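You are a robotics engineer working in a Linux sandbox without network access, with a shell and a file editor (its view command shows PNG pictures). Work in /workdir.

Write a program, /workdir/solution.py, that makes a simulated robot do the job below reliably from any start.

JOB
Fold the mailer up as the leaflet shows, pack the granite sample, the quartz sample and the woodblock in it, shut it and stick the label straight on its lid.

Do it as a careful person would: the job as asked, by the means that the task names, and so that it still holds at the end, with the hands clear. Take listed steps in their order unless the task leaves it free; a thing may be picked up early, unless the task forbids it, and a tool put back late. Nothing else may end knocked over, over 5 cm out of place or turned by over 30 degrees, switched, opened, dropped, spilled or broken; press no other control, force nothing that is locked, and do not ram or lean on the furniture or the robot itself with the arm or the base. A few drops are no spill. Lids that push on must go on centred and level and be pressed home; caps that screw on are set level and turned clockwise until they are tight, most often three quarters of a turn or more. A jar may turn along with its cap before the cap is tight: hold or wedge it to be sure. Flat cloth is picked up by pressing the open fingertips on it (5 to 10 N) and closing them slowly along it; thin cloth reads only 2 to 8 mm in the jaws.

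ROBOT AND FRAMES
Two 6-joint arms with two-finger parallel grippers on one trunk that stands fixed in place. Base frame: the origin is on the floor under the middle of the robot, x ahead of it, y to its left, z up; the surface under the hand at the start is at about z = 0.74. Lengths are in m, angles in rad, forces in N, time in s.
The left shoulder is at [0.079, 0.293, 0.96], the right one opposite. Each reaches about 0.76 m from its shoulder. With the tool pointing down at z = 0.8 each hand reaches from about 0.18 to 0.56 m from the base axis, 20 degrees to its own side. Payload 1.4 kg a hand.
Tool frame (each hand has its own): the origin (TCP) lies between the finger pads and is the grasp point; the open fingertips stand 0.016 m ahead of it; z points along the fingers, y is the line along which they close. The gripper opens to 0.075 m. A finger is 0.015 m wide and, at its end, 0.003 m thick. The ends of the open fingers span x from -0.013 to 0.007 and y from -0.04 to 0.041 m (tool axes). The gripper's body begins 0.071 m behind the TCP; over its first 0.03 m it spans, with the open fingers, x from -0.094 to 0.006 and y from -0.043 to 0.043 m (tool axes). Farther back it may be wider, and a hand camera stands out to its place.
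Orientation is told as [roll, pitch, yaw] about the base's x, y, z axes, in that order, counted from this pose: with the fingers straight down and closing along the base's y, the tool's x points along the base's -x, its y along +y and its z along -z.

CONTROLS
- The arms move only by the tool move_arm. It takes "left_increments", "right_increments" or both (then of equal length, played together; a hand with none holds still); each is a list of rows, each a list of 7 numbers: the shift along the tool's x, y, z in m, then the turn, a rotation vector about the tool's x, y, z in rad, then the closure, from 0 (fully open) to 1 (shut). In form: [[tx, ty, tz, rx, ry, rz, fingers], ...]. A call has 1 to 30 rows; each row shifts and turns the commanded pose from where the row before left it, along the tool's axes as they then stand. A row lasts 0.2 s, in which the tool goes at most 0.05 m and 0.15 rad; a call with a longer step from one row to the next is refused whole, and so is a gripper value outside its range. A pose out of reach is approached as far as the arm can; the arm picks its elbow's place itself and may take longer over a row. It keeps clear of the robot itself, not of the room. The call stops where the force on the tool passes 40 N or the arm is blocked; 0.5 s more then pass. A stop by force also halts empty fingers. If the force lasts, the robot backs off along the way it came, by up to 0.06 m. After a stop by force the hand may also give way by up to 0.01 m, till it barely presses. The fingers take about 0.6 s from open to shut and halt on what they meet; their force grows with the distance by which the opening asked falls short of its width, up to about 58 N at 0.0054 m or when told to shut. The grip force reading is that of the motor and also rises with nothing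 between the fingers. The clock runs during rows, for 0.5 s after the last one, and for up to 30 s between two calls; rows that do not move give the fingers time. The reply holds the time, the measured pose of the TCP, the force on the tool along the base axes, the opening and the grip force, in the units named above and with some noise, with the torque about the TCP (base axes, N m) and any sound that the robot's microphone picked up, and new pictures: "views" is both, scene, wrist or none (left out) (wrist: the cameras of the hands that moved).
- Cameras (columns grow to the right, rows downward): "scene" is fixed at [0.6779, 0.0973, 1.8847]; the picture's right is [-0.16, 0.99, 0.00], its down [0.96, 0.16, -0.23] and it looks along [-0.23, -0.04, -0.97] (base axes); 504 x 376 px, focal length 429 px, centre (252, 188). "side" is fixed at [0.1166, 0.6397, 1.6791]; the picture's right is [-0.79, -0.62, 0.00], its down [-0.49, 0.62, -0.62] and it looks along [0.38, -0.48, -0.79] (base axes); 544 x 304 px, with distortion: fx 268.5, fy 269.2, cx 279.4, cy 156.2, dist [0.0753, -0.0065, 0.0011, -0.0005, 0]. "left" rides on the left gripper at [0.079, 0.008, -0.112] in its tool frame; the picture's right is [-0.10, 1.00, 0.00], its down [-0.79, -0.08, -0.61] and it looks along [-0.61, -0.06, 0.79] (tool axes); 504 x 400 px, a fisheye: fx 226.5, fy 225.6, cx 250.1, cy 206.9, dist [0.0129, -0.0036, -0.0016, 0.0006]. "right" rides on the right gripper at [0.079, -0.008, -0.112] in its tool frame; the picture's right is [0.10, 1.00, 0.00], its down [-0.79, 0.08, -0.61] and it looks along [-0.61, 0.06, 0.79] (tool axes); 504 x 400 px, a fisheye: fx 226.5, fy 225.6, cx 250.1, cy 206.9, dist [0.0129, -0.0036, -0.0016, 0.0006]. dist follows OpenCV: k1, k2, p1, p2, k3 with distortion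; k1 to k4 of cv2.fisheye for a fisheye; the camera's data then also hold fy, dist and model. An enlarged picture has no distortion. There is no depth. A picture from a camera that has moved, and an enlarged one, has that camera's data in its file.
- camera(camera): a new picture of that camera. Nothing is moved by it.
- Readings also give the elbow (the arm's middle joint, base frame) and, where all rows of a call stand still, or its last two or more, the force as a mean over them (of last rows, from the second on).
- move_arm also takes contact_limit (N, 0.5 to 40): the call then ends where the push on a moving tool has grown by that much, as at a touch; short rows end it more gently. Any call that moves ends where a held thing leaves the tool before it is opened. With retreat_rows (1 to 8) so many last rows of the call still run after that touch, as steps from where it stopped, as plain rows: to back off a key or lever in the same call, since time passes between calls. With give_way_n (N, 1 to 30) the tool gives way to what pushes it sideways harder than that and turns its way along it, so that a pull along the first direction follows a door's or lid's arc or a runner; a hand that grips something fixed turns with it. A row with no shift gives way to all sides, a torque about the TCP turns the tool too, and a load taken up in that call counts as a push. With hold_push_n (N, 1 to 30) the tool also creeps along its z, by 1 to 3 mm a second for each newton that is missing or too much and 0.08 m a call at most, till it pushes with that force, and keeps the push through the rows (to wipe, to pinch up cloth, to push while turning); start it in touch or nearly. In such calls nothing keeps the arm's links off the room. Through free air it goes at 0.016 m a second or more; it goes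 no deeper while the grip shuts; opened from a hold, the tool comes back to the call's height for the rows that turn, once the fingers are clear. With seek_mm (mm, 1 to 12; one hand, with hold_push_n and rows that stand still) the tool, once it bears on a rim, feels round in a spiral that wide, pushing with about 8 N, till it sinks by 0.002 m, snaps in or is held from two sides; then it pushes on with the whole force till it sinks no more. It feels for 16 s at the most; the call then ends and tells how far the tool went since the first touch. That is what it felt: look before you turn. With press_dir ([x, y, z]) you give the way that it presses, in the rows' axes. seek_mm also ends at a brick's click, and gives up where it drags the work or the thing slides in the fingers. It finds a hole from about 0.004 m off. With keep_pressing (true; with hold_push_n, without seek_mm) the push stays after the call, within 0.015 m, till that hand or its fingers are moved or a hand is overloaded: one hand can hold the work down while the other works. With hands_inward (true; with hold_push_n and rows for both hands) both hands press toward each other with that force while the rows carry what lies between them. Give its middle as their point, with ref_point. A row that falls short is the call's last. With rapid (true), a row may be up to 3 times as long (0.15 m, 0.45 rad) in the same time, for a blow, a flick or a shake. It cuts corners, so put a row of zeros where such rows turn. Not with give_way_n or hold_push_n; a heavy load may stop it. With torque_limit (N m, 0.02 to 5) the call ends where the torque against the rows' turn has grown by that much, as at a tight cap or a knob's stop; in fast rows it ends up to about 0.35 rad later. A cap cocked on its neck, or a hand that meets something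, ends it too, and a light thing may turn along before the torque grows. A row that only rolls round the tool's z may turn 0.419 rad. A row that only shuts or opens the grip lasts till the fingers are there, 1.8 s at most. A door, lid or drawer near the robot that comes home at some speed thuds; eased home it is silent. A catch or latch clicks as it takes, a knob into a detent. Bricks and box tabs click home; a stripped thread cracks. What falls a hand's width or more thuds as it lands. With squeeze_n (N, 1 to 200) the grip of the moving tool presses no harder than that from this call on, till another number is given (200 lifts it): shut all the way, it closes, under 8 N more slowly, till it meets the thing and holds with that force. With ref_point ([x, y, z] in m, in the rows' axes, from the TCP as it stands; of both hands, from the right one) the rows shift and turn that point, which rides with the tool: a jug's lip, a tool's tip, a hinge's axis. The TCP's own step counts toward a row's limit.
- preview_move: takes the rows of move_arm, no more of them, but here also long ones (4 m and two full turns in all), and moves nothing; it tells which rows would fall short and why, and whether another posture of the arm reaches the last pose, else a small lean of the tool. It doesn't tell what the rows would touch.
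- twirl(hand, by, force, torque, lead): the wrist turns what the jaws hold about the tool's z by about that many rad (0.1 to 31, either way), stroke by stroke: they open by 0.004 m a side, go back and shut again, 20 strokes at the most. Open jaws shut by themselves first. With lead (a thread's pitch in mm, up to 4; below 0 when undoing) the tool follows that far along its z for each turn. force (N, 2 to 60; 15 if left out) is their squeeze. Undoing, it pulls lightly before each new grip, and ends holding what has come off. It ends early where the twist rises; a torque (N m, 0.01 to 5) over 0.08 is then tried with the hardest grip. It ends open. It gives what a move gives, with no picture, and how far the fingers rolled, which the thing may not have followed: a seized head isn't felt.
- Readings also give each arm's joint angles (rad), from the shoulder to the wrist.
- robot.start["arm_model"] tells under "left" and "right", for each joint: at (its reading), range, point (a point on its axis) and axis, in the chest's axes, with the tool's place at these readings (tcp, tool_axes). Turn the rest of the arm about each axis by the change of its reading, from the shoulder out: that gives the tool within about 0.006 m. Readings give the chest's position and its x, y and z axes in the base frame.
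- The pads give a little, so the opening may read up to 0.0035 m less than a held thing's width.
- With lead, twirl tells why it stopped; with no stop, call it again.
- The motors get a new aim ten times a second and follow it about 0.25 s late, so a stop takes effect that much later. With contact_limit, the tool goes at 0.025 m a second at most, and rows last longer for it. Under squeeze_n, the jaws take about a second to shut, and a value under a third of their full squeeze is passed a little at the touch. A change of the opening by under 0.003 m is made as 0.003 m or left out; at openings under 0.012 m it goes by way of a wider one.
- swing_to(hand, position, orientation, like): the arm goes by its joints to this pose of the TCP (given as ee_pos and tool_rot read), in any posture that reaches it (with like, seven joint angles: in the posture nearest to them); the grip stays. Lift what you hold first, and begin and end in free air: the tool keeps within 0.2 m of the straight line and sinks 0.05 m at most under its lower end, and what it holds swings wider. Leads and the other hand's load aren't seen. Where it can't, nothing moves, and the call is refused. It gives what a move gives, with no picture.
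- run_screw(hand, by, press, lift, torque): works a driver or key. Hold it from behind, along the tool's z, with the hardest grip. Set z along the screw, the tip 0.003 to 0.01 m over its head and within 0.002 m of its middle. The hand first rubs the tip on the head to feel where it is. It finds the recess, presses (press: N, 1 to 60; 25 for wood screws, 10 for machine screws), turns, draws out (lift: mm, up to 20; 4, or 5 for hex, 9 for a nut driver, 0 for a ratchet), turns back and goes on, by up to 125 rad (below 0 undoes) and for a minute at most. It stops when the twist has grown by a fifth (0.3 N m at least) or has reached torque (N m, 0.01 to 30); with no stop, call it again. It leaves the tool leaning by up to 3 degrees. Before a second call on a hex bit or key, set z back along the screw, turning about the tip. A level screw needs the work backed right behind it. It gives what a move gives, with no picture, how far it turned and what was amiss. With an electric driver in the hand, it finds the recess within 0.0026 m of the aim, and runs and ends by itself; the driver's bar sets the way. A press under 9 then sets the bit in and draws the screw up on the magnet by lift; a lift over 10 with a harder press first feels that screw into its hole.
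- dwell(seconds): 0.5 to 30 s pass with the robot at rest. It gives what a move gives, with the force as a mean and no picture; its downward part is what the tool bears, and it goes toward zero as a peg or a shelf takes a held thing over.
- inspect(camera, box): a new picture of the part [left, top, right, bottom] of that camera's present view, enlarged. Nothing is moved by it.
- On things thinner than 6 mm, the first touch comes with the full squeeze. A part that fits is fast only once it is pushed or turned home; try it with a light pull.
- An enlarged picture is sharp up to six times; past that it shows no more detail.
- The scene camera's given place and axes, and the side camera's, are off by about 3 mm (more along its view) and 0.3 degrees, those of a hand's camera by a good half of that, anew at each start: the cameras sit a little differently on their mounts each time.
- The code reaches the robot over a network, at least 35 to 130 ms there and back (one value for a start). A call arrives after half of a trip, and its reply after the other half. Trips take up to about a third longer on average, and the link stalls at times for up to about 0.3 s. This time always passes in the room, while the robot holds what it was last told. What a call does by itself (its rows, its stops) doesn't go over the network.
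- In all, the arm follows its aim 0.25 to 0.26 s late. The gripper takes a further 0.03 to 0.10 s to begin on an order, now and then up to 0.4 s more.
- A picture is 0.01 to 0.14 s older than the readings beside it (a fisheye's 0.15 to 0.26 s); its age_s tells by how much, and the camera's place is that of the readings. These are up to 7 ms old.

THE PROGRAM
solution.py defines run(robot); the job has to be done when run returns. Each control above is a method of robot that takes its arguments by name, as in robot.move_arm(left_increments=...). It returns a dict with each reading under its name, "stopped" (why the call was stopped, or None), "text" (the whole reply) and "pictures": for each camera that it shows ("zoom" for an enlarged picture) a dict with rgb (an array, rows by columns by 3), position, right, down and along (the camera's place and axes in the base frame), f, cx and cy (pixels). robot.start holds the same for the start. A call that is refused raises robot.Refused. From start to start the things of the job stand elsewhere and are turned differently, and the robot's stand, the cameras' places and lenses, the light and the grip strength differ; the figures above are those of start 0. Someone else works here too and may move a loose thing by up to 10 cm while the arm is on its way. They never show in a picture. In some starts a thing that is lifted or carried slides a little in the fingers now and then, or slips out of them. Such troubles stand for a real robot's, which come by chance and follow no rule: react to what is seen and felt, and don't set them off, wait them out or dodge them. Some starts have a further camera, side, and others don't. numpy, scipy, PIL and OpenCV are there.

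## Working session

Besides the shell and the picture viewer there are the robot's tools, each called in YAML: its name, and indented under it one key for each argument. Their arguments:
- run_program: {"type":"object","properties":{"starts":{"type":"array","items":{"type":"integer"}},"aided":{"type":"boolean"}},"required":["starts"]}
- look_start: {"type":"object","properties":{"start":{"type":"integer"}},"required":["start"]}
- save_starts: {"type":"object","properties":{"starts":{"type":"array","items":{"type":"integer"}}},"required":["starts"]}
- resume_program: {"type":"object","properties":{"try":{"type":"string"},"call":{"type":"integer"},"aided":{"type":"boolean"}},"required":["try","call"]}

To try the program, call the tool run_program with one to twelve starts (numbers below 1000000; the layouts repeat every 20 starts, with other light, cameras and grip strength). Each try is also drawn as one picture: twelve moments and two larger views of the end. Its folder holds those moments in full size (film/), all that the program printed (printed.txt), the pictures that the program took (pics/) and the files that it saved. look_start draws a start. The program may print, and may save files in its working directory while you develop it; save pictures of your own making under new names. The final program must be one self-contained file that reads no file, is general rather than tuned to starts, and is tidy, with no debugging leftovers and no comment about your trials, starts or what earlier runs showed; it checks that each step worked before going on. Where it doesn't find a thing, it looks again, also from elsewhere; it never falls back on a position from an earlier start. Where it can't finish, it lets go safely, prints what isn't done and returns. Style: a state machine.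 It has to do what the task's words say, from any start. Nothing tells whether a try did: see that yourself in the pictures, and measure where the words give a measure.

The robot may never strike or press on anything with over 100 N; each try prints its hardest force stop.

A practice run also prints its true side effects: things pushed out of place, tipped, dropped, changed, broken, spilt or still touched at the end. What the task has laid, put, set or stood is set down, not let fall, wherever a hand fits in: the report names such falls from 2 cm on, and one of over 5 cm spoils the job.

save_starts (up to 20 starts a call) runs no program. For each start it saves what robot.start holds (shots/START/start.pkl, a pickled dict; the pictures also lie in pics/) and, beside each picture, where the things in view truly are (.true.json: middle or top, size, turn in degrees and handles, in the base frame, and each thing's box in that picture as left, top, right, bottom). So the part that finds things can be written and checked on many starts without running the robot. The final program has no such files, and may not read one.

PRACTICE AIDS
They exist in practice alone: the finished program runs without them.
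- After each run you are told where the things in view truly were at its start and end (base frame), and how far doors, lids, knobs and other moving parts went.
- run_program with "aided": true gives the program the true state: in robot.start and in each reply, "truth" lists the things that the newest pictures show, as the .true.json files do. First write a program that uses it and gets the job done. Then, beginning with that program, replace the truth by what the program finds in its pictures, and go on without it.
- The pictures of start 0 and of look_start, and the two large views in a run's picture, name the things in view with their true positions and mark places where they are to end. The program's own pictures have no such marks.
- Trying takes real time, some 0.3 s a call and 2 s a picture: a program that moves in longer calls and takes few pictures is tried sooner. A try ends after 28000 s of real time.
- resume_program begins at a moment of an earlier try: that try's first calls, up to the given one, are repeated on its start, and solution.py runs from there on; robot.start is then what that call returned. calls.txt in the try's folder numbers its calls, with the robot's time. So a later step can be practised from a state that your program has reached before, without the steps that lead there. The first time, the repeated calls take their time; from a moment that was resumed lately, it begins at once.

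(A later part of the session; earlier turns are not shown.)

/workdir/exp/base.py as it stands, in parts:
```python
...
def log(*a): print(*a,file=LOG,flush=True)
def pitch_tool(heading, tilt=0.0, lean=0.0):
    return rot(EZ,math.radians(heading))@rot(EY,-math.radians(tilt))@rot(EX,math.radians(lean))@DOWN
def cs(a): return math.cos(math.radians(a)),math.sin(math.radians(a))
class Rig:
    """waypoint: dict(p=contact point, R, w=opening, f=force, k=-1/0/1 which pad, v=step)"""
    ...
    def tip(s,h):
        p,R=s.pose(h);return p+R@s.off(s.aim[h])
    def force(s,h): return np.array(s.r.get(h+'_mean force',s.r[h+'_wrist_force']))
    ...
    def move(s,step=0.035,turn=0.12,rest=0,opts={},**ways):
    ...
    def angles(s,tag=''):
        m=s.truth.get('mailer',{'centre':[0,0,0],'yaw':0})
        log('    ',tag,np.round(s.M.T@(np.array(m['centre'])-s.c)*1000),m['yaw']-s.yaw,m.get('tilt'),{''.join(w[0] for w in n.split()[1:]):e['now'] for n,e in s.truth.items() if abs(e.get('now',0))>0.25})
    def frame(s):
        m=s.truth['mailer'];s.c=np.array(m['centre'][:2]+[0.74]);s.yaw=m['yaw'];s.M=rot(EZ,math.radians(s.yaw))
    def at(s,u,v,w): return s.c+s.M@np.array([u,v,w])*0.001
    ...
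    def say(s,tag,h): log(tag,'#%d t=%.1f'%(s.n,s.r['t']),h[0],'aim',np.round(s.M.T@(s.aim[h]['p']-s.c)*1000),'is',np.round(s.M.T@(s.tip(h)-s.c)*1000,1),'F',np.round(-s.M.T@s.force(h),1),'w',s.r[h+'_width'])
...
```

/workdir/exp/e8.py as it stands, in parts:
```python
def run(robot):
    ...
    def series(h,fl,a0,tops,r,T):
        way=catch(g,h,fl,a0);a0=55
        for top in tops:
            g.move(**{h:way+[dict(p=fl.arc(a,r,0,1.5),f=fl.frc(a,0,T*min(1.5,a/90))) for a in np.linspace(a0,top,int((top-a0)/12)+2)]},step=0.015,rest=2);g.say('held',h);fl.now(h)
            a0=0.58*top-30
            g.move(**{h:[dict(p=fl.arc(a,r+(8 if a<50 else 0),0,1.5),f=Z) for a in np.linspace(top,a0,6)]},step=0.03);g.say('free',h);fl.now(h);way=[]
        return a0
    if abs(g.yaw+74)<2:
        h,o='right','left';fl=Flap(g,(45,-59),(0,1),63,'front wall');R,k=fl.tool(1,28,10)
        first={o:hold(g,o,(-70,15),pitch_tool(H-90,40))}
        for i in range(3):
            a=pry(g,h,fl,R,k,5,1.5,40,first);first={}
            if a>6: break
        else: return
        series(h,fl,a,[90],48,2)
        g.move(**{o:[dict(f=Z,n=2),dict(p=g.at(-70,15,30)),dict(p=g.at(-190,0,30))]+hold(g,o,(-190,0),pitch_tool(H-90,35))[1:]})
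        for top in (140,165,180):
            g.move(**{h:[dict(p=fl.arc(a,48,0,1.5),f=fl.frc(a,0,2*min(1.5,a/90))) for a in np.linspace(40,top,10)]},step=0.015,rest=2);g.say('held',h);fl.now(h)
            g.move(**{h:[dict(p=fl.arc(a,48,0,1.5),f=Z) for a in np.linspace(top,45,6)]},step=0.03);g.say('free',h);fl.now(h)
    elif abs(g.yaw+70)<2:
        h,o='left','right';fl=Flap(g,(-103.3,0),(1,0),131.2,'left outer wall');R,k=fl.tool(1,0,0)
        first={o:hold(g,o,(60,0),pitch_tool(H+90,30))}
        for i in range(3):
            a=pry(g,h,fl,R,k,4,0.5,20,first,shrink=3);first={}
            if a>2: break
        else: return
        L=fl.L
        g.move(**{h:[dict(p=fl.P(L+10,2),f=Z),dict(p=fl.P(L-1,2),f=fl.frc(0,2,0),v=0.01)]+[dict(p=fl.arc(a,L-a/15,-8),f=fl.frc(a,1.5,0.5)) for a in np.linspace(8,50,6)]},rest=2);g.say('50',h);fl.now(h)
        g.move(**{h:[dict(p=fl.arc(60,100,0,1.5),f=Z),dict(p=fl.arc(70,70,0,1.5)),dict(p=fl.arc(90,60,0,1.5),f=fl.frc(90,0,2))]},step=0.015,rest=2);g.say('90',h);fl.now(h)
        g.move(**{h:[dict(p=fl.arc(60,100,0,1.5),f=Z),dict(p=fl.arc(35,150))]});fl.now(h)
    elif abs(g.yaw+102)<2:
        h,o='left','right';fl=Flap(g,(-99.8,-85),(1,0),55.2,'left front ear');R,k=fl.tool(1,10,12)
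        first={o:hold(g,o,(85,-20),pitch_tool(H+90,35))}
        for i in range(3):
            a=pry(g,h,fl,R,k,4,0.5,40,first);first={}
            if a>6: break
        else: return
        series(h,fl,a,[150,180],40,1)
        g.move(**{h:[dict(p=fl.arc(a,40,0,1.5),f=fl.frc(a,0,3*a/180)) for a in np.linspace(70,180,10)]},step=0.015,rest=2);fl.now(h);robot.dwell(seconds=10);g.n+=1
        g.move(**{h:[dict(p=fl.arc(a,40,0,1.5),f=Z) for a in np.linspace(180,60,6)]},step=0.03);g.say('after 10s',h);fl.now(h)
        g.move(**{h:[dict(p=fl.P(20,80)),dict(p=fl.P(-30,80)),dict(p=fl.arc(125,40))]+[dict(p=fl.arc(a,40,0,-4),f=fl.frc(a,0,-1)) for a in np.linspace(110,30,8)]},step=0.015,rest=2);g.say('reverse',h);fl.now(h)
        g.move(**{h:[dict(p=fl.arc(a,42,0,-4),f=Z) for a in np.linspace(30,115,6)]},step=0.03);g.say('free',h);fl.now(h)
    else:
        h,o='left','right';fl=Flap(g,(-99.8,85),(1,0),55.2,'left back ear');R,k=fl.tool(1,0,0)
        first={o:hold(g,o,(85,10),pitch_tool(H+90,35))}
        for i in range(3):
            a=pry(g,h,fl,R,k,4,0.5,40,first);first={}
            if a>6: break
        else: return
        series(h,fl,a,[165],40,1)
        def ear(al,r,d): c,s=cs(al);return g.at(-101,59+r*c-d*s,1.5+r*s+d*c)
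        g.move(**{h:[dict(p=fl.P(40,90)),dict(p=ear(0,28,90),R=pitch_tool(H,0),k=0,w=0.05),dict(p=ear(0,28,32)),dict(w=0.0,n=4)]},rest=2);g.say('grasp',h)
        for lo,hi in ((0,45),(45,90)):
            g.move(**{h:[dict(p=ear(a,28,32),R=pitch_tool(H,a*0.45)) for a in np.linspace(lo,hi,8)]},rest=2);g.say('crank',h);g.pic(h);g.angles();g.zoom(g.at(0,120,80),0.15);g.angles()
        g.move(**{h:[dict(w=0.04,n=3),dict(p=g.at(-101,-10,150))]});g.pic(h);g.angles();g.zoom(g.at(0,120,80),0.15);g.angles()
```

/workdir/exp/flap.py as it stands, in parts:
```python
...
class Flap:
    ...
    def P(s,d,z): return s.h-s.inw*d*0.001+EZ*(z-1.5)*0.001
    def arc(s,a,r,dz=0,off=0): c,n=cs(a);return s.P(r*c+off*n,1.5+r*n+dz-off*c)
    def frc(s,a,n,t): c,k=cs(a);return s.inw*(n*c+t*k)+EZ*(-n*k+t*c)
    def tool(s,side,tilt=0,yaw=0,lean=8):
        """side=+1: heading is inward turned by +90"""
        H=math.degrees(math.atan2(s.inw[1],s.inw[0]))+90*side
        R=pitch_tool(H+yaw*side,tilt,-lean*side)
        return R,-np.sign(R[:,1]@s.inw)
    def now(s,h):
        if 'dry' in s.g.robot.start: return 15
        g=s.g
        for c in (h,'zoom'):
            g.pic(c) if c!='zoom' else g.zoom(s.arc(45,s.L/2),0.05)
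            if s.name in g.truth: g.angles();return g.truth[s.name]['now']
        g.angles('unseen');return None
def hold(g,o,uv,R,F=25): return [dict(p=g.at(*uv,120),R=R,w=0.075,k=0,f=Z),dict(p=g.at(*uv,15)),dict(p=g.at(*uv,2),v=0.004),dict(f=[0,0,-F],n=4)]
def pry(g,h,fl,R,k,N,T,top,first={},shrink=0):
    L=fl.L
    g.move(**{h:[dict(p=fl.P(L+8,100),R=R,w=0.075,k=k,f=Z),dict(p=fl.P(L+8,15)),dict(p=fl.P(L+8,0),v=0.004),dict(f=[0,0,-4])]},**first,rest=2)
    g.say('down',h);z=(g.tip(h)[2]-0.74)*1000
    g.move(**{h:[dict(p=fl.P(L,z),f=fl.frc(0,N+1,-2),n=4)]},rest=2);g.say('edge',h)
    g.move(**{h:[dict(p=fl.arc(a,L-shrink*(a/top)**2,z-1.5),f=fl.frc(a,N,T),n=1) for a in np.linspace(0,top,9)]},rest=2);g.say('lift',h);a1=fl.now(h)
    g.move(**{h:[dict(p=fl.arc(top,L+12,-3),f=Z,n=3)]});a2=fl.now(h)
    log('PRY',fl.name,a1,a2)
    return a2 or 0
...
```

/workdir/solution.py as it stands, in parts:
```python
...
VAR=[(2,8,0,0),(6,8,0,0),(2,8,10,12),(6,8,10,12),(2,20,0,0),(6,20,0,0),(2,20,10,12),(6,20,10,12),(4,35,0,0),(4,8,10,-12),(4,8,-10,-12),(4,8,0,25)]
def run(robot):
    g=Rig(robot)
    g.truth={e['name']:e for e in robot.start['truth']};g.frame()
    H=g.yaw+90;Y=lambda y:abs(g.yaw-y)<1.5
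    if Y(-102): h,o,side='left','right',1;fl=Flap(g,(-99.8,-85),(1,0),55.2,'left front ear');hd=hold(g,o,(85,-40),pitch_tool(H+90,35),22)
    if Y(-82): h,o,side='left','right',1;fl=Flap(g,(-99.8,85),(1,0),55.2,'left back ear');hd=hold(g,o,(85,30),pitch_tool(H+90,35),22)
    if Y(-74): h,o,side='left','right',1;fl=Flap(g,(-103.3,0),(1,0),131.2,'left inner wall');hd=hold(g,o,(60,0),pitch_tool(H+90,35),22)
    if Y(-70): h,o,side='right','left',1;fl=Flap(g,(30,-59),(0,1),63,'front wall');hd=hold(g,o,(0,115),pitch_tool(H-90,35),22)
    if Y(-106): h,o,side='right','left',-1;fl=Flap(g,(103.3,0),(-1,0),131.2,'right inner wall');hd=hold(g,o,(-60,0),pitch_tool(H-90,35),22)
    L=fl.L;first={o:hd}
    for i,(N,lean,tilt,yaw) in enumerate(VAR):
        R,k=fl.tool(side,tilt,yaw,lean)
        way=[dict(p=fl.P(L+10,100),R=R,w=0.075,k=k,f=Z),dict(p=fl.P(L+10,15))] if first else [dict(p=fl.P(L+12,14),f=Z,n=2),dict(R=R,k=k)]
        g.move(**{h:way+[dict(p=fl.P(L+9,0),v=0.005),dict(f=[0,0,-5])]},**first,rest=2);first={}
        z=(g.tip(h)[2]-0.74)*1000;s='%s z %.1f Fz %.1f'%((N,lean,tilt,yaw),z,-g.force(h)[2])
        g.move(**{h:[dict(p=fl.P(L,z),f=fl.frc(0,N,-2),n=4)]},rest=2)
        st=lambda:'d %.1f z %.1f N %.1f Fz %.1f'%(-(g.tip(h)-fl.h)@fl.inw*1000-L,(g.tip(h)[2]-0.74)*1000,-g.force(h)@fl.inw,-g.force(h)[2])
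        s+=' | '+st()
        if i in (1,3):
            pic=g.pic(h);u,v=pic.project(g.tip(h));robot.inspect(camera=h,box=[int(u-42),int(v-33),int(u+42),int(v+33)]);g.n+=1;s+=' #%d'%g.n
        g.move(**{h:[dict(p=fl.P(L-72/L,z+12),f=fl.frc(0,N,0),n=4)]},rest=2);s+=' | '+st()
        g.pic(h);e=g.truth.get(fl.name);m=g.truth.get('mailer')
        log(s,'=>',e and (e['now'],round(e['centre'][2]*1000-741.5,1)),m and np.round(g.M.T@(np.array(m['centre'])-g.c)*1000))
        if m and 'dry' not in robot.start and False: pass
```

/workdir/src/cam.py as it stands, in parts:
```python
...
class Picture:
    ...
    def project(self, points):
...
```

View /workdir/view/m.png

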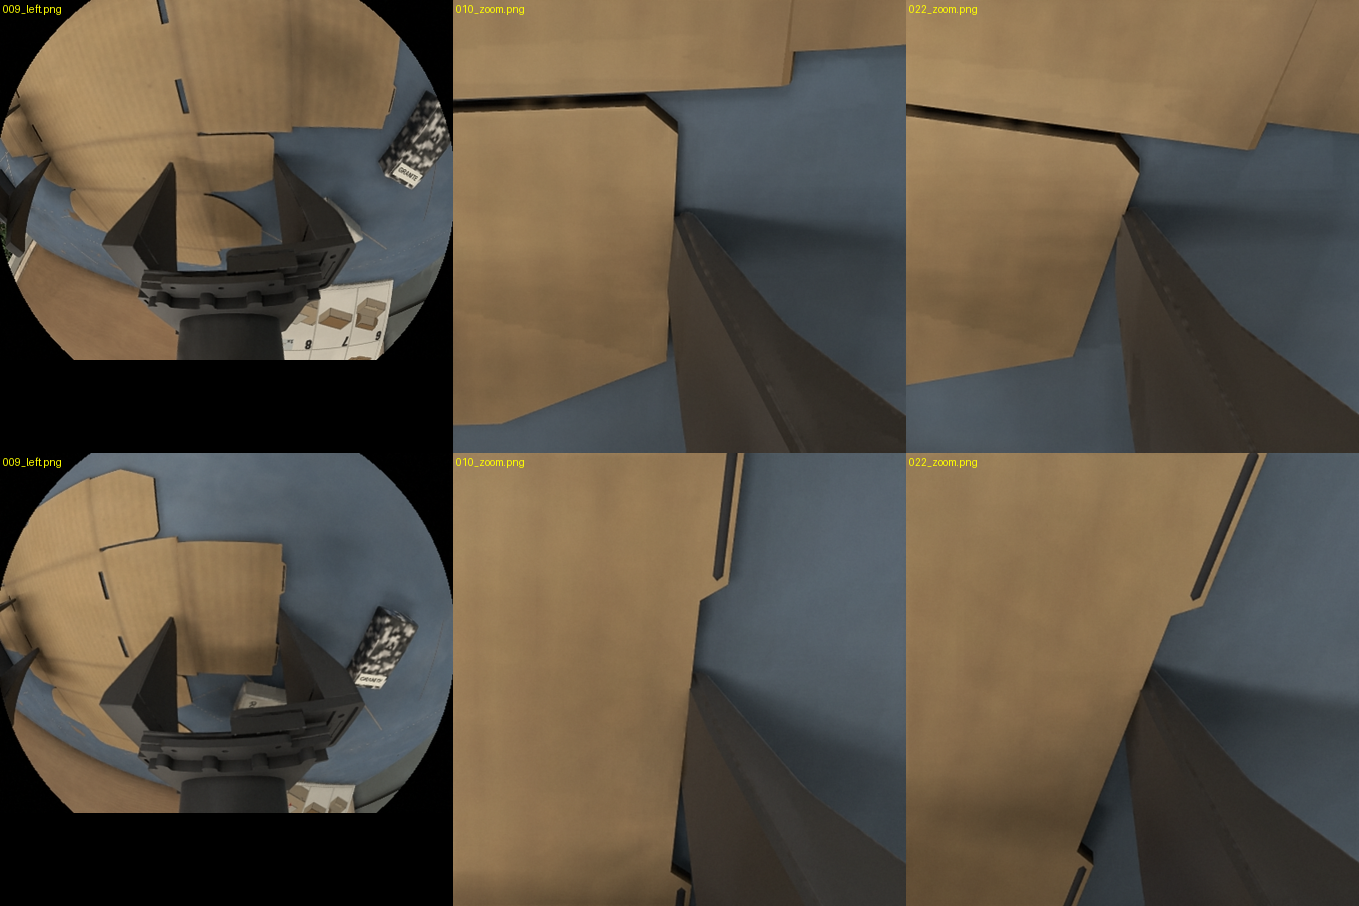

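```bash
cd /workdir; python3 - <<'E'
s=open('exp/e8.py').read()
s=s.replace("R,k=fl.tool(1,28,10)","R,k=fl.tool(1,20,22)").replace("Flap(g,(45,-59)","Flap(g,(50,-59)").replace("hold(g,o,(-70,15),pitch_tool(H-90,40))","hold(g,o,(-65,35),pitch_tool(H-90,40))").replace("g.at(-70,15,30)","g.at(-65,35,30)")
s=s.replace("a=pry(g,h,fl,R,k,5,1.5,40,first)","a=pry(g,h,fl,R,k,3.5,1,40,first)")
s=s.replace("'left outer wall');R,k=fl.tool(1,0,0)","'left outer wall');R,k=fl.tool(1,5,18)").replace("pry(g,h,fl,R,k,4,0.5,20,first,shrink=3)","pry(g,h,fl,R,k,3,0.3,50,first,shrink=6)")
s=s.replace("g.move(**{h:[dict(p=fl.P(L+10,2),f=Z),dict(p=fl.P(L-1,2),f=fl.frc(0,2,0),v=0.01)]+[dict(p=fl.arc(a,L-a/15,-8),f=fl.frc(a,1.5,0.5)) for a in np.linspace(8,50,6)]},rest=2)","g.move(**{h:[dict(p=fl.arc(25,L+15),f=Z),dict(p=fl.P(L+10,2),f=Z),dict(p=fl.P(L-3,2),f=fl.frc(0,1,0),v=0.01)]+[dict(p=fl.arc(a,L-a/15,-15),f=fl.frc(a,1.5,0.5)) for a in np.linspace(12,50,6)]},rest=2)")
s=s.replace("R,k=fl.tool(1,10,12)","R,k=fl.tool(1,8,18)").replace("'left back ear');R,k=fl.tool(1,0,0)","'left back ear');R,k=fl.tool(1,8,18)")
s=s.replace("series(h,fl,a,[150,180],40,1)","series(h,fl,a,[135,150,180],40,1)")
s=s.replace("def ear(al,r,d): c,s=cs(al);return g.at(-101,59+r*c-d*s,1.5+r*s+d*c)","be=fl.now(h) or 67\n        def ear(al,r,d): c,s=cs(al);return g.at(-100-d*cs(be)[0],59+r*c-d*s,1.5+r*s+d*c)")
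s=s.replace("R=pitch_tool(H,0),k=0","R=pitch_tool(H,0,0),k=0")
s=s.replace("g.move(**{h:[dict(w=0.04,n=3),dict(p=g.at(-101,-10,150))]})","g.move(**{h:[dict(w=0.04,n=3),dict(p=g.at(-110,0,130))]})")
open('exp/e8.py','w').write(s)
s=open('exp/flap.py').read()
s=s.replace("fl.P(L+8,100)","fl.P(L+11,100)").replace("fl.P(L+8,15)","fl.P(L+11,15)").replace("fl.P(L+8,0),v=0.004),dict(f=[0,0,-4])","fl.P(L+11,-2),v=0.004),dict(f=[0,0,-4])").replace("fl.frc(0,N+1,-2)","fl.frc(0,N,-2)").replace("np.linspace(0,top,9)]},rest=2);g.say('lift'","np.linspace(0,top,13)]},rest=2);g.say('lift'")
open('exp/flap.py','w').write(s)
E
cat src/kin.py src/cam.py exp/base.py exp/flap.py exp/e8.py > solution.py; python3 tools/dry.py 12 2 17 8
```

```text
start 12 real
call 5 t 17.0 {'hh': 0.019}
start 12 commanded
  end t=39 calls 13
start 2 real
start 2 commanded
  end t=21 calls 7
start 17 real
start 17 commanded
  end t=50 calls 15
start 8 real
start 8 commanded
  end t=30 calls 16
```

run_program:
  starts: [12,2,17,8]
  aided: true

```text
start 12: the program ran to its end; ended at 33 s after 18 calls; force stops 0; side effects: sample box back is still touched; picture: runs/012_start12/film.png
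truly, at the start (base frame, m): mailer middle [0.426, 0.05, 0.741], turned -74.0 degrees; granite sample middle [0.358, 0.374, 0.749], turned 96.0 degrees; mailer inside top [0.43, 0.052, 0.743], turned -74.0 degrees; quartz sample middle [0.451, 0.307, 0.749], turned 0.0 degrees; woodblock middle [0.331, -0.282, 0.749], turned -76.0 degrees; label middle [0.525, -0.244, 0.815], turned -72.0 degrees; mailer left front ear middle [0.305, 0.147, 0.741], turned to -0.0 degrees (shut 90.0, open 0.0); mailer left outer wall middle [0.389, 0.18, 0.741], turned to -0.0 degrees (shut 90.0, open 0.0); mailer left wall top middle [0.379, 0.214, 0.741], turned to 0.0 degrees (shut 90.0, open 0.0); mailer left inner wall middle [0.37, 0.247, 0.741], turned to 0.0 degrees (shut 90.0, open 0.0); mailer front wall middle [0.339, 0.026, 0.741], turned to 0.0 degrees (shut 90.0, open 0.0); mailer right front ear middle [0.375, -0.095, 0.741], turned to -0.0 degrees (shut 90.0, open 0.0); mailer left back ear middle [0.477, 0.196, 0.741], turned to 0.0 degrees (shut 90.0, open 0.0); mailer back wall middle [0.513, 0.075, 0.741], turned to -0.0 degrees (shut 90.0, open 0.0); mailer right outer wall middle [0.463, -0.079, 0.741], turned to -0.0 degrees (shut 90.0, open 0.0); mailer right wall top middle [0.473, -0.113, 0.741], turned to 0.0 degrees (shut 90.0, open 0.0)
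truly, at the end (base frame, m): mailer middle [0.432, 0.049, 0.742], turned -72.0 degrees; granite sample middle [0.358, 0.374, 0.749], turned 96.0 degrees; mailer inside top [0.436, 0.051, 0.743], turned -72.0 degrees; quartz sample middle [0.451, 0.307, 0.749], turned 0.0 degrees; woodblock middle [0.331, -0.282, 0.749], turned -76.0 degrees; label middle [0.525, -0.244, 0.815], turned -72.0 degrees; mailer left outer wall middle [0.391, 0.178, 0.742], turned to 0.7 degrees (shut 90.0, open 0.0); mailer left back ear middle [0.479, 0.197, 0.742], turned to 0.1 degrees (shut 90.0, open 0.0); mailer front wall middle [0.346, 0.022, 0.742], turned to 0.3 degrees (shut 90.0, open 0.0); mailer right front ear middle [0.385, -0.098, 0.742], turned to -0.0 degrees (shut 90.0, open 0.0); mailer back wall middle [0.518, 0.077, 0.741], turned to 0.1 degrees (shut 90.0, open 0.0); mailer left wall top middle [0.38, 0.211, 0.742], turned to -0.0 degrees (shut 90.0, open 0.0); mailer left inner wall middle [0.37, 0.244, 0.743], turned to -0.0 degrees (shut 90.0, open 0.0); mailer right outer wall middle [0.472, -0.079, 0.742], turned to 0.4 degrees (shut 90.0, open 0.0); mailer left front ear middle [0.309, 0.143, 0.742], turned to 0.0 degrees (shut 90.0, open 0.0); mailer left lid wing middle [0.569, 0.214, 0.742], turned to 0.2 degrees (shut 90.0, open 0.0)
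truly, parts that move: mailer left front ear turns from 90 (shut) to 0 (open) degrees: -0 at the start, -0 to -0 on the way, 0 at the end; mailer left outer wall turns from 90 (shut) to 0 (open) degrees: -0 at the start, -0 to 0.7 on the way, 0.7 at the end; mailer left wall top turns from 90 (shut) to 0 (open) degrees: 0 at the start, 0 to 0 on the way, -0 at the end; mailer left inner wall turns from 90 (shut) to 0 (open) degrees: 0 at the start, 0 to 0 on the way, -0 at the end; mailer front wall turns from 90 (shut) to 0 (open) degrees: 0 at the start, -0.1 to 0.3 on the way, 0.3 at the end; mailer right front ear turns from 90 (shut) to 0 (open) degrees: -0 at the start, -0 to -0 on the way, -0 at the end; mailer left back ear turns from 90 (shut) to 0 (open) degrees: 0 at the start, 0 to 0.1 on the way, 0.1 at the end; mailer back wall turns from 90 (shut) to 0 (open) degrees: -0 at the start, -0 to 0.2 on the way, 0.1 at the end

start 2: the program ran to its end; ended at 33 s after 18 calls; force stops 0; side effects: sample box is still touched; picture: runs/012_start2/film.png
truly, at the start (base frame, m): mailer middle [0.415, 0.061, 0.741], turned -70.0 degrees; granite sample middle [0.54, 0.474, 0.749], turned 45.0 degrees; mailer inside top [0.418, 0.063, 0.743], turned -70.0 degrees; quartz sample middle [0.612, 0.324, 0.749], turned 15.0 degrees; woodblock middle [0.342, -0.261, 0.749], turned -23.0 degrees; label middle [0.596, -0.253, 0.815], turned -88.0 degrees; mailer right front ear middle [0.373, -0.088, 0.741], turned to -0.0 degrees (shut 90.0, open 0.0); mailer front wall middle [0.33, 0.031, 0.741], turned to 0.0 degrees (shut 90.0, open 0.0); mailer right outer wall middle [0.46, -0.066, 0.741], turned to -0.0 degrees (shut 90.0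, open 0.0); mailer right wall top middle [0.472, -0.099, 0.741], turned to 0.0 degrees (shut 90.0, open 0.0); mailer right inner wall middle [0.484, -0.131, 0.741], turned to 0.0 degrees (shut 90.0, open 0.0); mailer right back ear middle [0.541, -0.027, 0.741], turned to 0.0 degrees (shut 90.0, open 0.0); mailer left front ear middle [0.288, 0.15, 0.741], turned to -0.0 degrees (shut 90.0, open 0.0); mailer back wall middle [0.5, 0.092, 0.741], turned to -0.0 degrees (shut 90.0, open 0.0); mailer left inner wall middle [0.345, 0.253, 0.741], turned to 0.0 degrees (shut 90.0, open 0.0); mailer left outer wall middle [0.369, 0.188, 0.741], turned to -0.0 degrees (shut 90.0, open 0.0)
truly, at the end (base frame, m): mailer middle [0.415, 0.061, 0.741], turned -70.0 degrees; granite sample middle [0.54, 0.474, 0.749], turned 45.0 degrees; mailer inside top [0.418, 0.063, 0.743], turned -70.0 degrees; quartz sample middle [0.612, 0.324, 0.749], turned 15.0 degrees; woodblock middle [0.342, -0.261, 0.749], turned -23.0 degrees; label middle [0.596, -0.253, 0.815], turned -88.0 degrees; mailer right outer wall middle [0.46, -0.066, 0.742], turned to 0.0 degrees (shut 90.0, open 0.0); mailer right back ear middle [0.541, -0.027, 0.742], turned to 0.0 degrees (shut 90.0, open 0.0); mailer back wall middle [0.5, 0.092, 0.742], turned to -0.0 degrees (shut 90.0, open 0.0); mailer right wall top middle [0.472, -0.099, 0.742], turned to -0.0 degrees (shut 90.0, open 0.0); mailer right front ear middle [0.373, -0.088, 0.742], turned to 0.0 degrees (shut 90.0, open 0.0); mailer front wall middle [0.33, 0.031, 0.742], turned to 0.0 degrees (shut 90.0, open 0.0); mailer left wall top middle [0.357, 0.221, 0.742], turned to -0.9 degrees (shut 90.0, open 0.0); mailer left outer wall middle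 [0.369, 0.188, 0.742], turned to 0.9 degrees (shut 90.0, open 0.0); mailer left inner wall middle [0.345, 0.253, 0.742], turned to -0.9 degrees (shut 90.0, open 0.0); mailer right inner wall middle [0.484, -0.131, 0.742], turned to -0.0 degrees (shut 90.0, open 0.0)
truly, parts that move: mailer right front ear turns from 90 (shut) to 0 (open) degrees: -0 at the start, -0 to -0 on the way, 0 at the end; mailer front wall turns from 90 (shut) to 0 (open) degrees: 0 at the start, 0 to 0 on the way, 0 at the end; mailer right outer wall turns from 90 (shut) to 0 (open) degrees: -0 at the start, -0 to -0 on the way, 0 at the end; mailer right wall top turns from 90 (shut) to 0 (open) degrees: 0 at the start, 0 to 0 on the way, -0 at the end; mailer right inner wall turns from 90 (shut) to 0 (open) degrees: 0 at the start, 0 to 0 on the way, -0 at the end; mailer right back ear turns from 90 (shut) to 0 (open) degrees: 0 at the start, 0 to 0 on the way, 0 at the end; mailer left front ear turns from 90 (shut) to 0 (open) degrees: -0 at the start, -0 to -0 on the way, -0 at the end; mailer back wall turns from 90 (shut) to 0 (open) degrees: -0 at the start, -0 to -0 on the way, -0 at the end

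start 17: the program ran to its end; ended at 52 s after 27 calls; force stops 0; side effects: sample box is still touched; picture: runs/012_start17/film.png
truly, at the start (base frame, m): mailer middle [0.449, 0.017, 0.741], turned -102.0 degrees; granite sample middle [0.299, 0.302, 0.749], turned 5.0 degrees; mailer inside top [0.453, 0.017, 0.743], turned -102.0 degrees; quartz sample middle [0.437, 0.355, 0.749], turned 76.0 degrees; woodblock middle [0.316, -0.298, 0.749], turned 171.0 degrees; label middle [0.524, -0.238, 0.815], turned -121.0 degrees; mailer left front ear middle [0.388, 0.16, 0.741], turned to -0.0 degrees (shut 90.0, open 0.0); mailer right front ear middle [0.335, -0.087, 0.741], turned to -0.0 degrees (shut 90.0, open 0.0); mailer left outer wall middle [0.477, 0.149, 0.741], turned to -0.0 degrees (shut 90.0, open 0.0); mailer left wall top middle [0.485, 0.183, 0.741], turned to 0.0 degrees (shut 90.0, open 0.0); mailer front wall middle [0.361, 0.036, 0.741], turned to 0.0 degrees (shut 90.0, open 0.0); mailer left inner wall middle [0.492, 0.217, 0.741], turned to 0.0 degrees (shut 90.0, open 0.0); mailer right outer wall middle [0.42, -0.115, 0.741], turned to -0.0 degrees (shut 90.0, open 0.0); mailer right wall top middle [0.413, -0.149, 0.741], turned to 0.0 degrees (shut 90.0, open 0.0); mailer right inner wall middle [0.406, -0.182, 0.741], turned to 0.0 degrees (shut 90.0, open 0.0); mailer left back ear middle [0.563, 0.122, 0.741], turned to 0.0 degrees (shut 90.0, open 0.0)
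truly, at the end (base frame, m): mailer middle [0.449, 0.017, 0.741], turned -102.0 degrees; granite sample middle [0.299, 0.302, 0.749], turned 5.0 degrees; mailer inside top [0.453, 0.016, 0.743], turned -102.0 degrees; quartz sample middle [0.437, 0.355, 0.749], turned 76.0 degrees; woodblock middle [0.316, -0.298, 0.749], turned 171.0 degrees; label middle [0.524, -0.238, 0.815], turned -121.0 degrees; mailer right outer wall middle [0.42, -0.115, 0.742], turned to 0.1 degrees (shut 90.0, open 0.0); mailer front wall middle [0.361, 0.036, 0.742], turned to 0.0 degrees (shut 90.0, open 0.0); mailer left front ear middle [0.385, 0.144, 0.765], turned to 65.6 degrees (shut 90.0, open 0.0); mailer right wall top middle [0.413, -0.149, 0.742], turned to -0.0 degrees (shut 90.0, open 0.0); mailer right front ear middle [0.335, -0.087, 0.742], turned to 0.0 degrees (shut 90.0, open 0.0); mailer right inner wall middle [0.406, -0.182, 0.742], turned to -0.0 degrees (shut 90.0, open 0.0); mailer right back ear middle [0.509, -0.125, 0.741], turned to 0.0 degrees (shut 90.0, open 0.0); mailer left outer wall middle [0.477, 0.149, 0.742], turned to -0.0 degrees (shut 90.0, open 0.0); mailer back wall middle [0.537, -0.002, 0.742], turned to -0.0 degrees (shut 90.0, open 0.0); mailer left wall top middle [0.485, 0.183, 0.742], turned to -0.0 degrees (shut 90.0, open 0.0)
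truly, parts that move: mailer left front ear turns from 90 (shut) to 0 (open) degrees: -0 at the start, -0 to 172 on the way, 65.6 at the end; mailer right front ear turns from 90 (shut) to 0 (open) degrees: -0 at the start, -0 to -0 on the way, 0 at the end; mailer left outer wall turns from 90 (shut) to 0 (open) degrees: -0 at the start, -0 to -0 on the way, -0 at the end; mailer left wall top turns from 90 (shut) to 0 (open) degrees: 0 at the start, 0 to 0 on the way, -0 at the end; mailer front wall turns from 90 (shut) to 0 (open) degrees: 0 at the start, 0 to 0.1 on the way, 0 at the end; mailer left inner wall turns from 90 (shut) to 0 (open) degrees: 0 at the start, 0 to 0 on the way, -0 at the end; mailer right outer wall turns from 90 (shut) to 0 (open) degrees: -0 at the start, -0 to 0.1 on the way, 0.1 at the end; mailer right wall top turns from 90 (shut) to 0 (open) degrees: 0 at the start, 0 to 0 on the way, -0 at the end

start 8: the program ran to its end; ended at 31 s after 21 calls; force stops 0; side effects: sample box is still touched; picture: runs/012_start8/film.png
truly, at the start (base frame, m): mailer middle [0.34, 0.088, 0.741], turned -82.0 degrees; granite sample middle [0.36, 0.367, 0.749], turned 77.0 degrees; mailer inside top [0.344, 0.089, 0.743], turned -82.0 degrees; quartz sample middle [0.473, 0.328, 0.749], turned -34.0 degrees; woodblock middle [0.359, -0.371, 0.749], turned 57.0 degrees; label middle [0.478, -0.317, 0.815], turned -82.0 degrees; mailer left front ear middle [0.234, 0.201, 0.741], turned to -0.0 degrees (shut 90.0, open 0.0); mailer left outer wall middle [0.321, 0.222, 0.741], turned to -0.0 degrees (shut 90.0, open 0.0); mailer front wall middle [0.25, 0.076, 0.741], turned to -0.0 degrees (shut 90.0,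 open 0.0); mailer left wall top middle [0.316, 0.256, 0.741], turned to 0.0 degrees (shut 90.0, open 0.0); mailer right front ear middle [0.269, -0.049, 0.741], turned to -0.0 degrees (shut 90.0, open 0.0); mailer left inner wall middle [0.311, 0.29, 0.741], turned to 0.0 degrees (shut 90.0, open 0.0); mailer left back ear middle [0.41, 0.226, 0.741], turned to 0.0 degrees (shut 90.0, open 0.0); mailer back wall middle [0.43, 0.101, 0.741], turned to -0.0 degrees (shut 90.0, open 0.0); mailer right wall top middle [0.363, -0.08, 0.741], turned to 0.0 degrees (shut 90.0, open 0.0); mailer right outer wall middle [0.359, -0.046, 0.741], turned to -0.0 degrees (shut 90.0, open 0.0)
truly, at the end (base frame, m): mailer middle [0.329, 0.079, 0.742], turned -75.0 degrees; granite sample middle [0.36, 0.367, 0.749], turned 77.0 degrees; mailer inside top [0.333, 0.08, 0.743], turned -75.0 degrees; quartz sample middle [0.473, 0.328, 0.749], turned -34.0 degrees; woodblock middle [0.359, -0.371, 0.749], turned 57.0 degrees; label middle [0.478, -0.317, 0.815], turned -82.0 degrees; mailer right outer wall middle [0.365, -0.051, 0.742], turned to 0.7 degrees (shut 90.0, open 0.0); mailer right wall top middle [0.374, -0.085, 0.742], turned to -0.0 degrees (shut 90.0, open 0.0); mailer right back ear middle [0.448, -0.019, 0.747], turned to 0.4 degrees (shut 90.0, open 0.0); mailer right front ear middle [0.277, -0.067, 0.742], turned to 1.2 degrees (shut 90.0, open 0.0); mailer right inner wall middle [0.383, -0.118, 0.743], turned to -0.0 degrees (shut 90.0, open 0.0); mailer back wall middle [0.416, 0.103, 0.747], turned to 10.3 degrees (shut 90.0, open 0.0); mailer front wall middle [0.242, 0.055, 0.742], turned to -0.0 degrees (shut 90.0, open 0.0); mailer left back ear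 middle [0.383, 0.199, 0.773], turned to 85.9 degrees (shut 90.0, open 0.0); mailer left outer wall middle [0.293, 0.209, 0.742], turned to 0.0 degrees (shut 90.0, open 0.0); mailer left wall top middle [0.284, 0.243, 0.742], turned to -0.1 degrees (shut 90.0, open 0.0)
truly, parts that move: mailer left front ear turns from 90 (shut) to 0 (open) degrees: -0 at the start, -0 to -0 on the way, -0 at the end; mailer left outer wall turns from 90 (shut) to 0 (open) degrees: -0 at the start, -0 to -0 on the way, 0 at the end; mailer front wall turns from 90 (shut) to 0 (open) degrees: -0 at the start, -0 to -0 on the way, -0 at the end; mailer left wall top turns from 90 (shut) to 0 (open) degrees: 0 at the start, -0.1 to 0 on the way, -0.1 at the end; mailer right front ear turns from 90 (shut) to 0 (open) degrees: -0 at the start, -0 to 3.4 on the way, 1.2 at the end; mailer left inner wall turns from 90 (shut) to 0 (open) degrees: 0 at the start, 0 to 0 on the way, -0 at the end; mailer left back ear turns from 90 (shut) to 0 (open) degrees: 0 at the start, 0 to 163.4 on the way, 85.9 at the end; mailer back wall turns from 90 (shut) to 0 (open) degrees: -0 at the start, -0 to 42 on the way, 10.3 at the end
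```

```bash
cd /workdir; for d in runs/012_*; do echo == $d; cat $d/log.txt; done
```

```text
== runs/012_start12
down #1 t=6.6 r aim [  50. -133.   -2.] is [  50.2 -130.8    3.1] F [-0.5  0.7 -6.3] w 0.075
edge #2 t=8.4 r aim [  50. -122.    3.] is [  52.7 -121.7    4.6] F [-0.8  3.9 -1. ] w 0.075
lift #3 t=12.0 r aim [  50. -107.   44.] is [ 46.  -82.5  43.3] F [-0.2  1.   0.3] w 0.075
      [1. 3. 2.] 1.0 0 {'low': 0.7}
      [1. 3. 2.] 1.0 0 {'low': 0.7}
PRY mailer front wall 0.2 0.2
down #7 t=16.5 r aim [  50. -133.   -2.] is [  49.9 -132.2    3.2] F [-0.2  0.4 -7.6] w 0.075
edge #8 t=18.3 r aim [  50. -122.    3.] is [  52.6 -118.2    3.8] F [-0.5  3.4 -3.5] w 0.075
lift #9 t=21.9 r aim [  50. -107.   44.] is [ 46.5 -80.   45.9] F [-0.4  1.2 -0.1] w 0.075
      [1. 5. 2.] 1.0 0 {'low': 0.7, 'fw': 0.3, 'row': 0.4}
      [1. 5. 2.] 1.0 0 {'low': 0.7, 'fw': 0.3, 'row': 0.4}
PRY mailer front wall 0.3 0.3
down #13 t=26.4 r aim [  50. -133.   -2.] is [  49.  -131.5    3.2] F [-0.  -0.4 -9. ] w 0.075
edge #14 t=28.2 r aim [  50. -122.    3.] is [  51.  -117.     4.1] F [-0.6  3.6 -0.5] w 0.075
lift #15 t=31.8 r aim [  50. -107.   44.] is [ 46.8 -81.2  41.3] F [-0.1  0.7  0.2] w 0.075
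      [3. 5. 2.] 2.0 0 {'low': 0.7, 'fw': 0.3, 'row': 0.4}
      [3. 5. 2.] 2.0 0 {'low': 0.7, 'fw': 0.3, 'row': 0.4}
PRY mailer front wall 0.3 0.3
== runs/012_start17
down #1 t=5.8 l aim [-166.  -85.   -2.] is [-167.2  -84.7   -0.1] F [-0.1 -0.2 -2.7] w 0.0751
edge #2 t=7.6 l aim [-155.  -85.   -0.] is [-156.   -85.     0.1] F [ 4.9  0.9 -1.4] w 0.0751
lift #3 t=11.2 l aim [-142.  -85.   35.] is [-147.4  -84.9   31.2] F [ 4.1 -0.4 -1. ] w 0.0751
      [0. 0. 1.] 0.0 0 {'lfe': 33.8}
      [0. 0. 1.] 0.0 0 {'lfe': 12.0}
PRY mailer left front ear 33.8 12.0
held #7 t=17.0 l aim [-73. -85.  31.] is [-73.3 -83.6  30.6] F [ 1.3  0.1 -0.6] w 0.0751
      [0. 0. 1.] 0.0 0 {'lfe': 137.9}
free #9 t=18.9 l aim [-133.  -85.   36.] is [-132.4  -86.1   34.9] F [-1.  -1.   0.5] w 0.0751
      [0. 0. 1.] 0.0 0 {'lfe': 71.6}
held #11 t=21.9 l aim [-66. -85.  23.] is [-65.3 -85.   21.8] F [ 1.3  0.4 -0.8] w 0.0751
      [0. 0. 1.] 0.0 0 {'lfe': 154.1}
free #13 t=23.8 l aim [-123.  -85.   34.] is [-123.3  -83.7   34. ] F [ 0.4 -0.9 -1. ] w 0.0751
      [0. 0. 1.] 0.0 0 {'lfe': 80.9}
held #15 t=27.3 l aim [-60. -85.   3.] is [-61.1 -85.7   8.6] F [ 0.   0.  -4.9] w 0.0751
      [0. 0. 1.] 0.0 0 {'lfe': 172.0}
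free #17 t=29.4 l aim [-112.  -85.   40.] is [-111.6  -85.7   36.7] F [ 0.4 -1.5  0.7] w 0.0751
      [0. 0. 1.] 0.0 0 {'lfe': 93.3}
      [0. 0. 1.] 0.0 0 {'lfe': 172.0}
after 10s #22 t=44.9 l aim [-121.  -85.   35.] is [-121.   -84.9   33. ] F [-0.1 -0.7  0.7] w 0.0751
      [0. 0. 1.] 0.0 0 {'lfe': 103.7}
reverse #24 t=49.8 l aim [-132.  -85.   25.] is [-132.6  -85.5   25.8] F [-0.4  0.3 -0.8] w 0.0751
      [0. 0. 1.] 0.0 0 {'lfe': 35.0}
free #26 t=51.8 l aim [-78. -85.  38.] is [-78.2 -85.7  36.9] F [-1.5  1.7  0.1] w 0.0751
      [0. 0. 1.] 0.0 0 {'lfe': 65.6}
== runs/012_start2
down #1 t=6.6 l aim [-245.    0.   -2.] is [-245.6    1.4   -0.3] F [ 0.2 -0.1 -3.7] w 0.0749
edge #2 t=8.4 l aim [-234.   -0.   -0.] is [-235.4    0.3   -0.1] F [ 3.6 -0.3 -2. ] w 0.075
lift #3 t=12.0 l aim [-184.    0.   96.] is [-174.3    1.5   92.8] F [0.5 0.6 0.2] w 0.075
      [0. 0. 1.] 0.0 0 {'low': 0.8, 'lwt': -0.8, 'liw': -0.8}
      [0. 0. 1.] 0.0 0 {'lwt': -0.8, 'low': 0.8, 'liw': -0.8}
PRY mailer left outer wall 0.8 0.8
down #7 t=16.6 l aim [-245.    0.   -2.] is [-245.7    1.1   -0.5] F [ 0.5 -0.  -7. ] w 0.0749
edge #8 t=18.3 l aim [-234.   -0.   -0.] is [-235.3    1.6   -0.1] F [ 4.1  1.1 -2.4] w 0.075
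lift #9 t=21.9 l aim [-184.    0.   95.] is [-173.1    1.4   91. ] F [0.5 0.8 0.3] w 0.075
      [0. 0. 1.] 0.0 0 {'low': 0.8, 'lwt': -0.7, 'liw': -0.8}
      [0. 0. 1.] 0.0 0 {'lwt': -0.7, 'low': 0.8, 'liw': -0.8}
PRY mailer left outer wall 0.8 0.8
down #13 t=26.5 l aim [-245.    0.   -2.] is [-247.2    0.5   -0.5] F [ 0.8  0.1 -8. ] w 0.0749
edge #14 t=28.2 l aim [-234.   -0.   -0.] is [-235.3    0.4   -0.3] F [ 4.   0.2 -2.6] w 0.075
lift #15 t=31.8 l aim [-184.    0.   95.] is [-175.6    0.3   90.8] F [0.1 0.6 0.3] w 0.075
      [0. 0. 1.] 0.0 0 {'low': 0.9, 'lwt': -0.9, 'liw': -0.9}
      [0. 0. 1.] 0.0 0 {'lwt': -0.9, 'low': 0.9, 'liw': -0.9}
PRY mailer left outer wall 0.9 0.9
== runs/012_start8
down #1 t=6.2 l aim [-166.   85.   -2.] is [-167.    82.6   -3.3] F [-0.2 -0.1 -0.5] w 0.0749
edge #2 t=8.0 l aim [-155.   85.   -3.] is [-156.9   83.1   -2.9] F [ 5.1  0.9 -2.6] w 0.0749
lift #3 t=11.5 l aim [-142.   85.   32.] is [-147.2   83.5   30.8] F [ 4.7  0.5 -1.6] w 0.0749
      [0. 0. 1.] 0.0 0 {'lbe': 37.3}
      [0. 0. 1.] 0.0 0 {'lbe': 13.5}
PRY mailer left back ear 37.3 13.5
held #7 t=17.8 l aim [-62.  85.  13.] is [-63.5  85.   13.5] F [ 0.5  0.  -1.2] w 0.0749
      [0. 0. 2.] 0.0 0 {'lbe': 163.4}
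free #9 t=19.6 l aim [-118.   85.   37.] is [-119.    84.3   36.1] F [-1.7 -0.7  0.5] w 0.0749
      [0. 0. 2.] 0.0 0 {'lbe': 86.1}
      [0. 0. 2.] 0.0 0 {'lbe': 86.1}
grasp #12 t=23.6 l aim [-102.   87.   33.] is [-105.    88.3   35.4] F [ 0.5 -0.2 -1. ] w 0.0022
crank #13 t=26.2 l aim [-102.   56.   44.] is [-107.2   66.6   45.2] F [ 0.4 -3.1  1.3] w 0.0022
      [ 2. -3.  8.] 2.0 4 {'lbe': 84.5, 'row': 4.2, 'rbe': 2.1, 'rfe': 3.4, 'bw': 22.0}
      [ 2. -3.  8.] 2.0 4 {'lbe': 84.5, 'row': 4.2, 'rbe': 2.1, 'rfe': 3.4, 'bw': 22.0}
crank #16 t=28.9 l aim [-102.   27.   29.] is [-108.6   39.1   36.9] F [ 0.9 -2.4 -0. ] w 0.0022
      [  7. -12.   6.] 7.0 3 {'lbe': 82.4, 'row': 4.1, 'rbe': 0.4, 'rfe': 2.6, 'bw': 42.0}
      [  7. -12.   6.] 7.0 3 {'lbe': 82.4, 'row': 4.1, 'rbe': 0.4, 'rfe': 2.6, 'bw': 42.0}
      [  7. -12.   2.] 7.0 0 {'row': 0.7, 'rbe': 0.4, 'rfe': 1.2, 'bw': 10.3, 'lbe': 85.9}
      [  7. -12.   2.] 7.0 0 {'row': 0.7, 'rbe': 0.4, 'rfe': 1.2, 'bw': 10.3, 'lbe': 85.9}
```

```bash
cd /workdir
cat > exp/e10.py <<'E'
def run(robot):
    g=Rig(robot)
    g.truth={e['name']:e for e in robot.start['truth']};g.frame()
    H=g.yaw+90;Y=lambda y:abs(g.yaw-y)<1.5
    if Y(-74): h,o='right','left';fl=Flap(g,(50,-59),(0,1),63,'front wall');hd=hold(g,o,(-65,35),pitch_tool(H-90,40));VAR=[(3.5,1,8,20,22),(6,0,4,10,25)];ZS=[1,2.5,4,7,12,20,32];sh=0;side=1
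    if Y(-70): h,o='left','right';fl=Flap(g,(-103.3,0),(1,0),131.2,'left outer wall');hd=hold(g,o,(60,0),pitch_tool(H+90,30));VAR=[(3,0.3,8,5,18),(2,0,8,0,0)];ZS=[4,10,20,35,55,75,95];sh=6;side=1
    if Y(-102): h,o='left','right';fl=Flap(g,(-50,-59),(0,1),63,'front wall');hd=hold(g,o,(65,35),pitch_tool(H+90,40));VAR=[(3.5,1,8,20,22),(6,0,4,10,25)];ZS=[1,2.5,4,7,12,20,32];sh=0;side=-1
    L=fl.L;first={o:hd}
    for i,(N,T,lean,tilt,yaw) in enumerate(VAR):
        R,k=fl.tool(side,tilt,yaw,lean)
        way=[dict(p=fl.P(L+12,100),R=R,w=0.075,k=k,f=Z),dict(p=fl.P(L+12,15))]
        g.move(**{h:way+[dict(p=fl.P(L+12,-2),v=0.005),dict(f=[0,0,-4])]},**first,rest=2);first={}
        z=(g.tip(h)[2]-0.74)*1000
        g.move(**{h:[dict(p=fl.P(L,z),f=fl.frc(0,N,-2),n=4)]},rest=2)
        st=lambda:'r %.1f z %.1f N %.1f Fz %.1f'%(math.hypot((g.tip(h)-fl.h)@fl.inw*1000,(g.tip(h)[2]-0.74)*1000-z)-L,(g.tip(h)[2]-0.74)*1000-z,-g.force(h)@fl.inw,-g.force(h)[2])
        log('edge',z,st())
        pic=g.pic(h);u,v=pic.project(g.tip(h));box=[int(u-42),int(v-33),int(u+42),int(v+33)];robot.inspect(camera=h,box=box)
        for zz in ZS:
            a=math.degrees(math.asin(zz/L))
            g.move(**{h:[dict(p=fl.arc(a,L-sh*(a/50)**2,z-1.5),f=fl.frc(a,N,T),n=3)]},rest=2,step=0.005)
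            log(zz,st());g.pic(h);g.angles()
            if i==0 and zz in ZS[1:4]: robot.inspect(camera=h,box=box)
        g.move(**{h:[dict(p=fl.arc(a,L+14,-3),f=Z,n=3)]});g.pic(h);g.angles('free')
E
cat src/kin.py src/cam.py exp/base.py exp/flap.py exp/e10.py > solution.py; python3 tools/dry.py 12 2 17 | awk '!/^call/ || NR%4==0'
```

```text
start 12 real
start 12 commanded
  end t=38 calls 43
start 2 real
start 2 commanded
  end t=41 calls 43
start 17 real
start 17 commanded
  end t=38 calls 43
```

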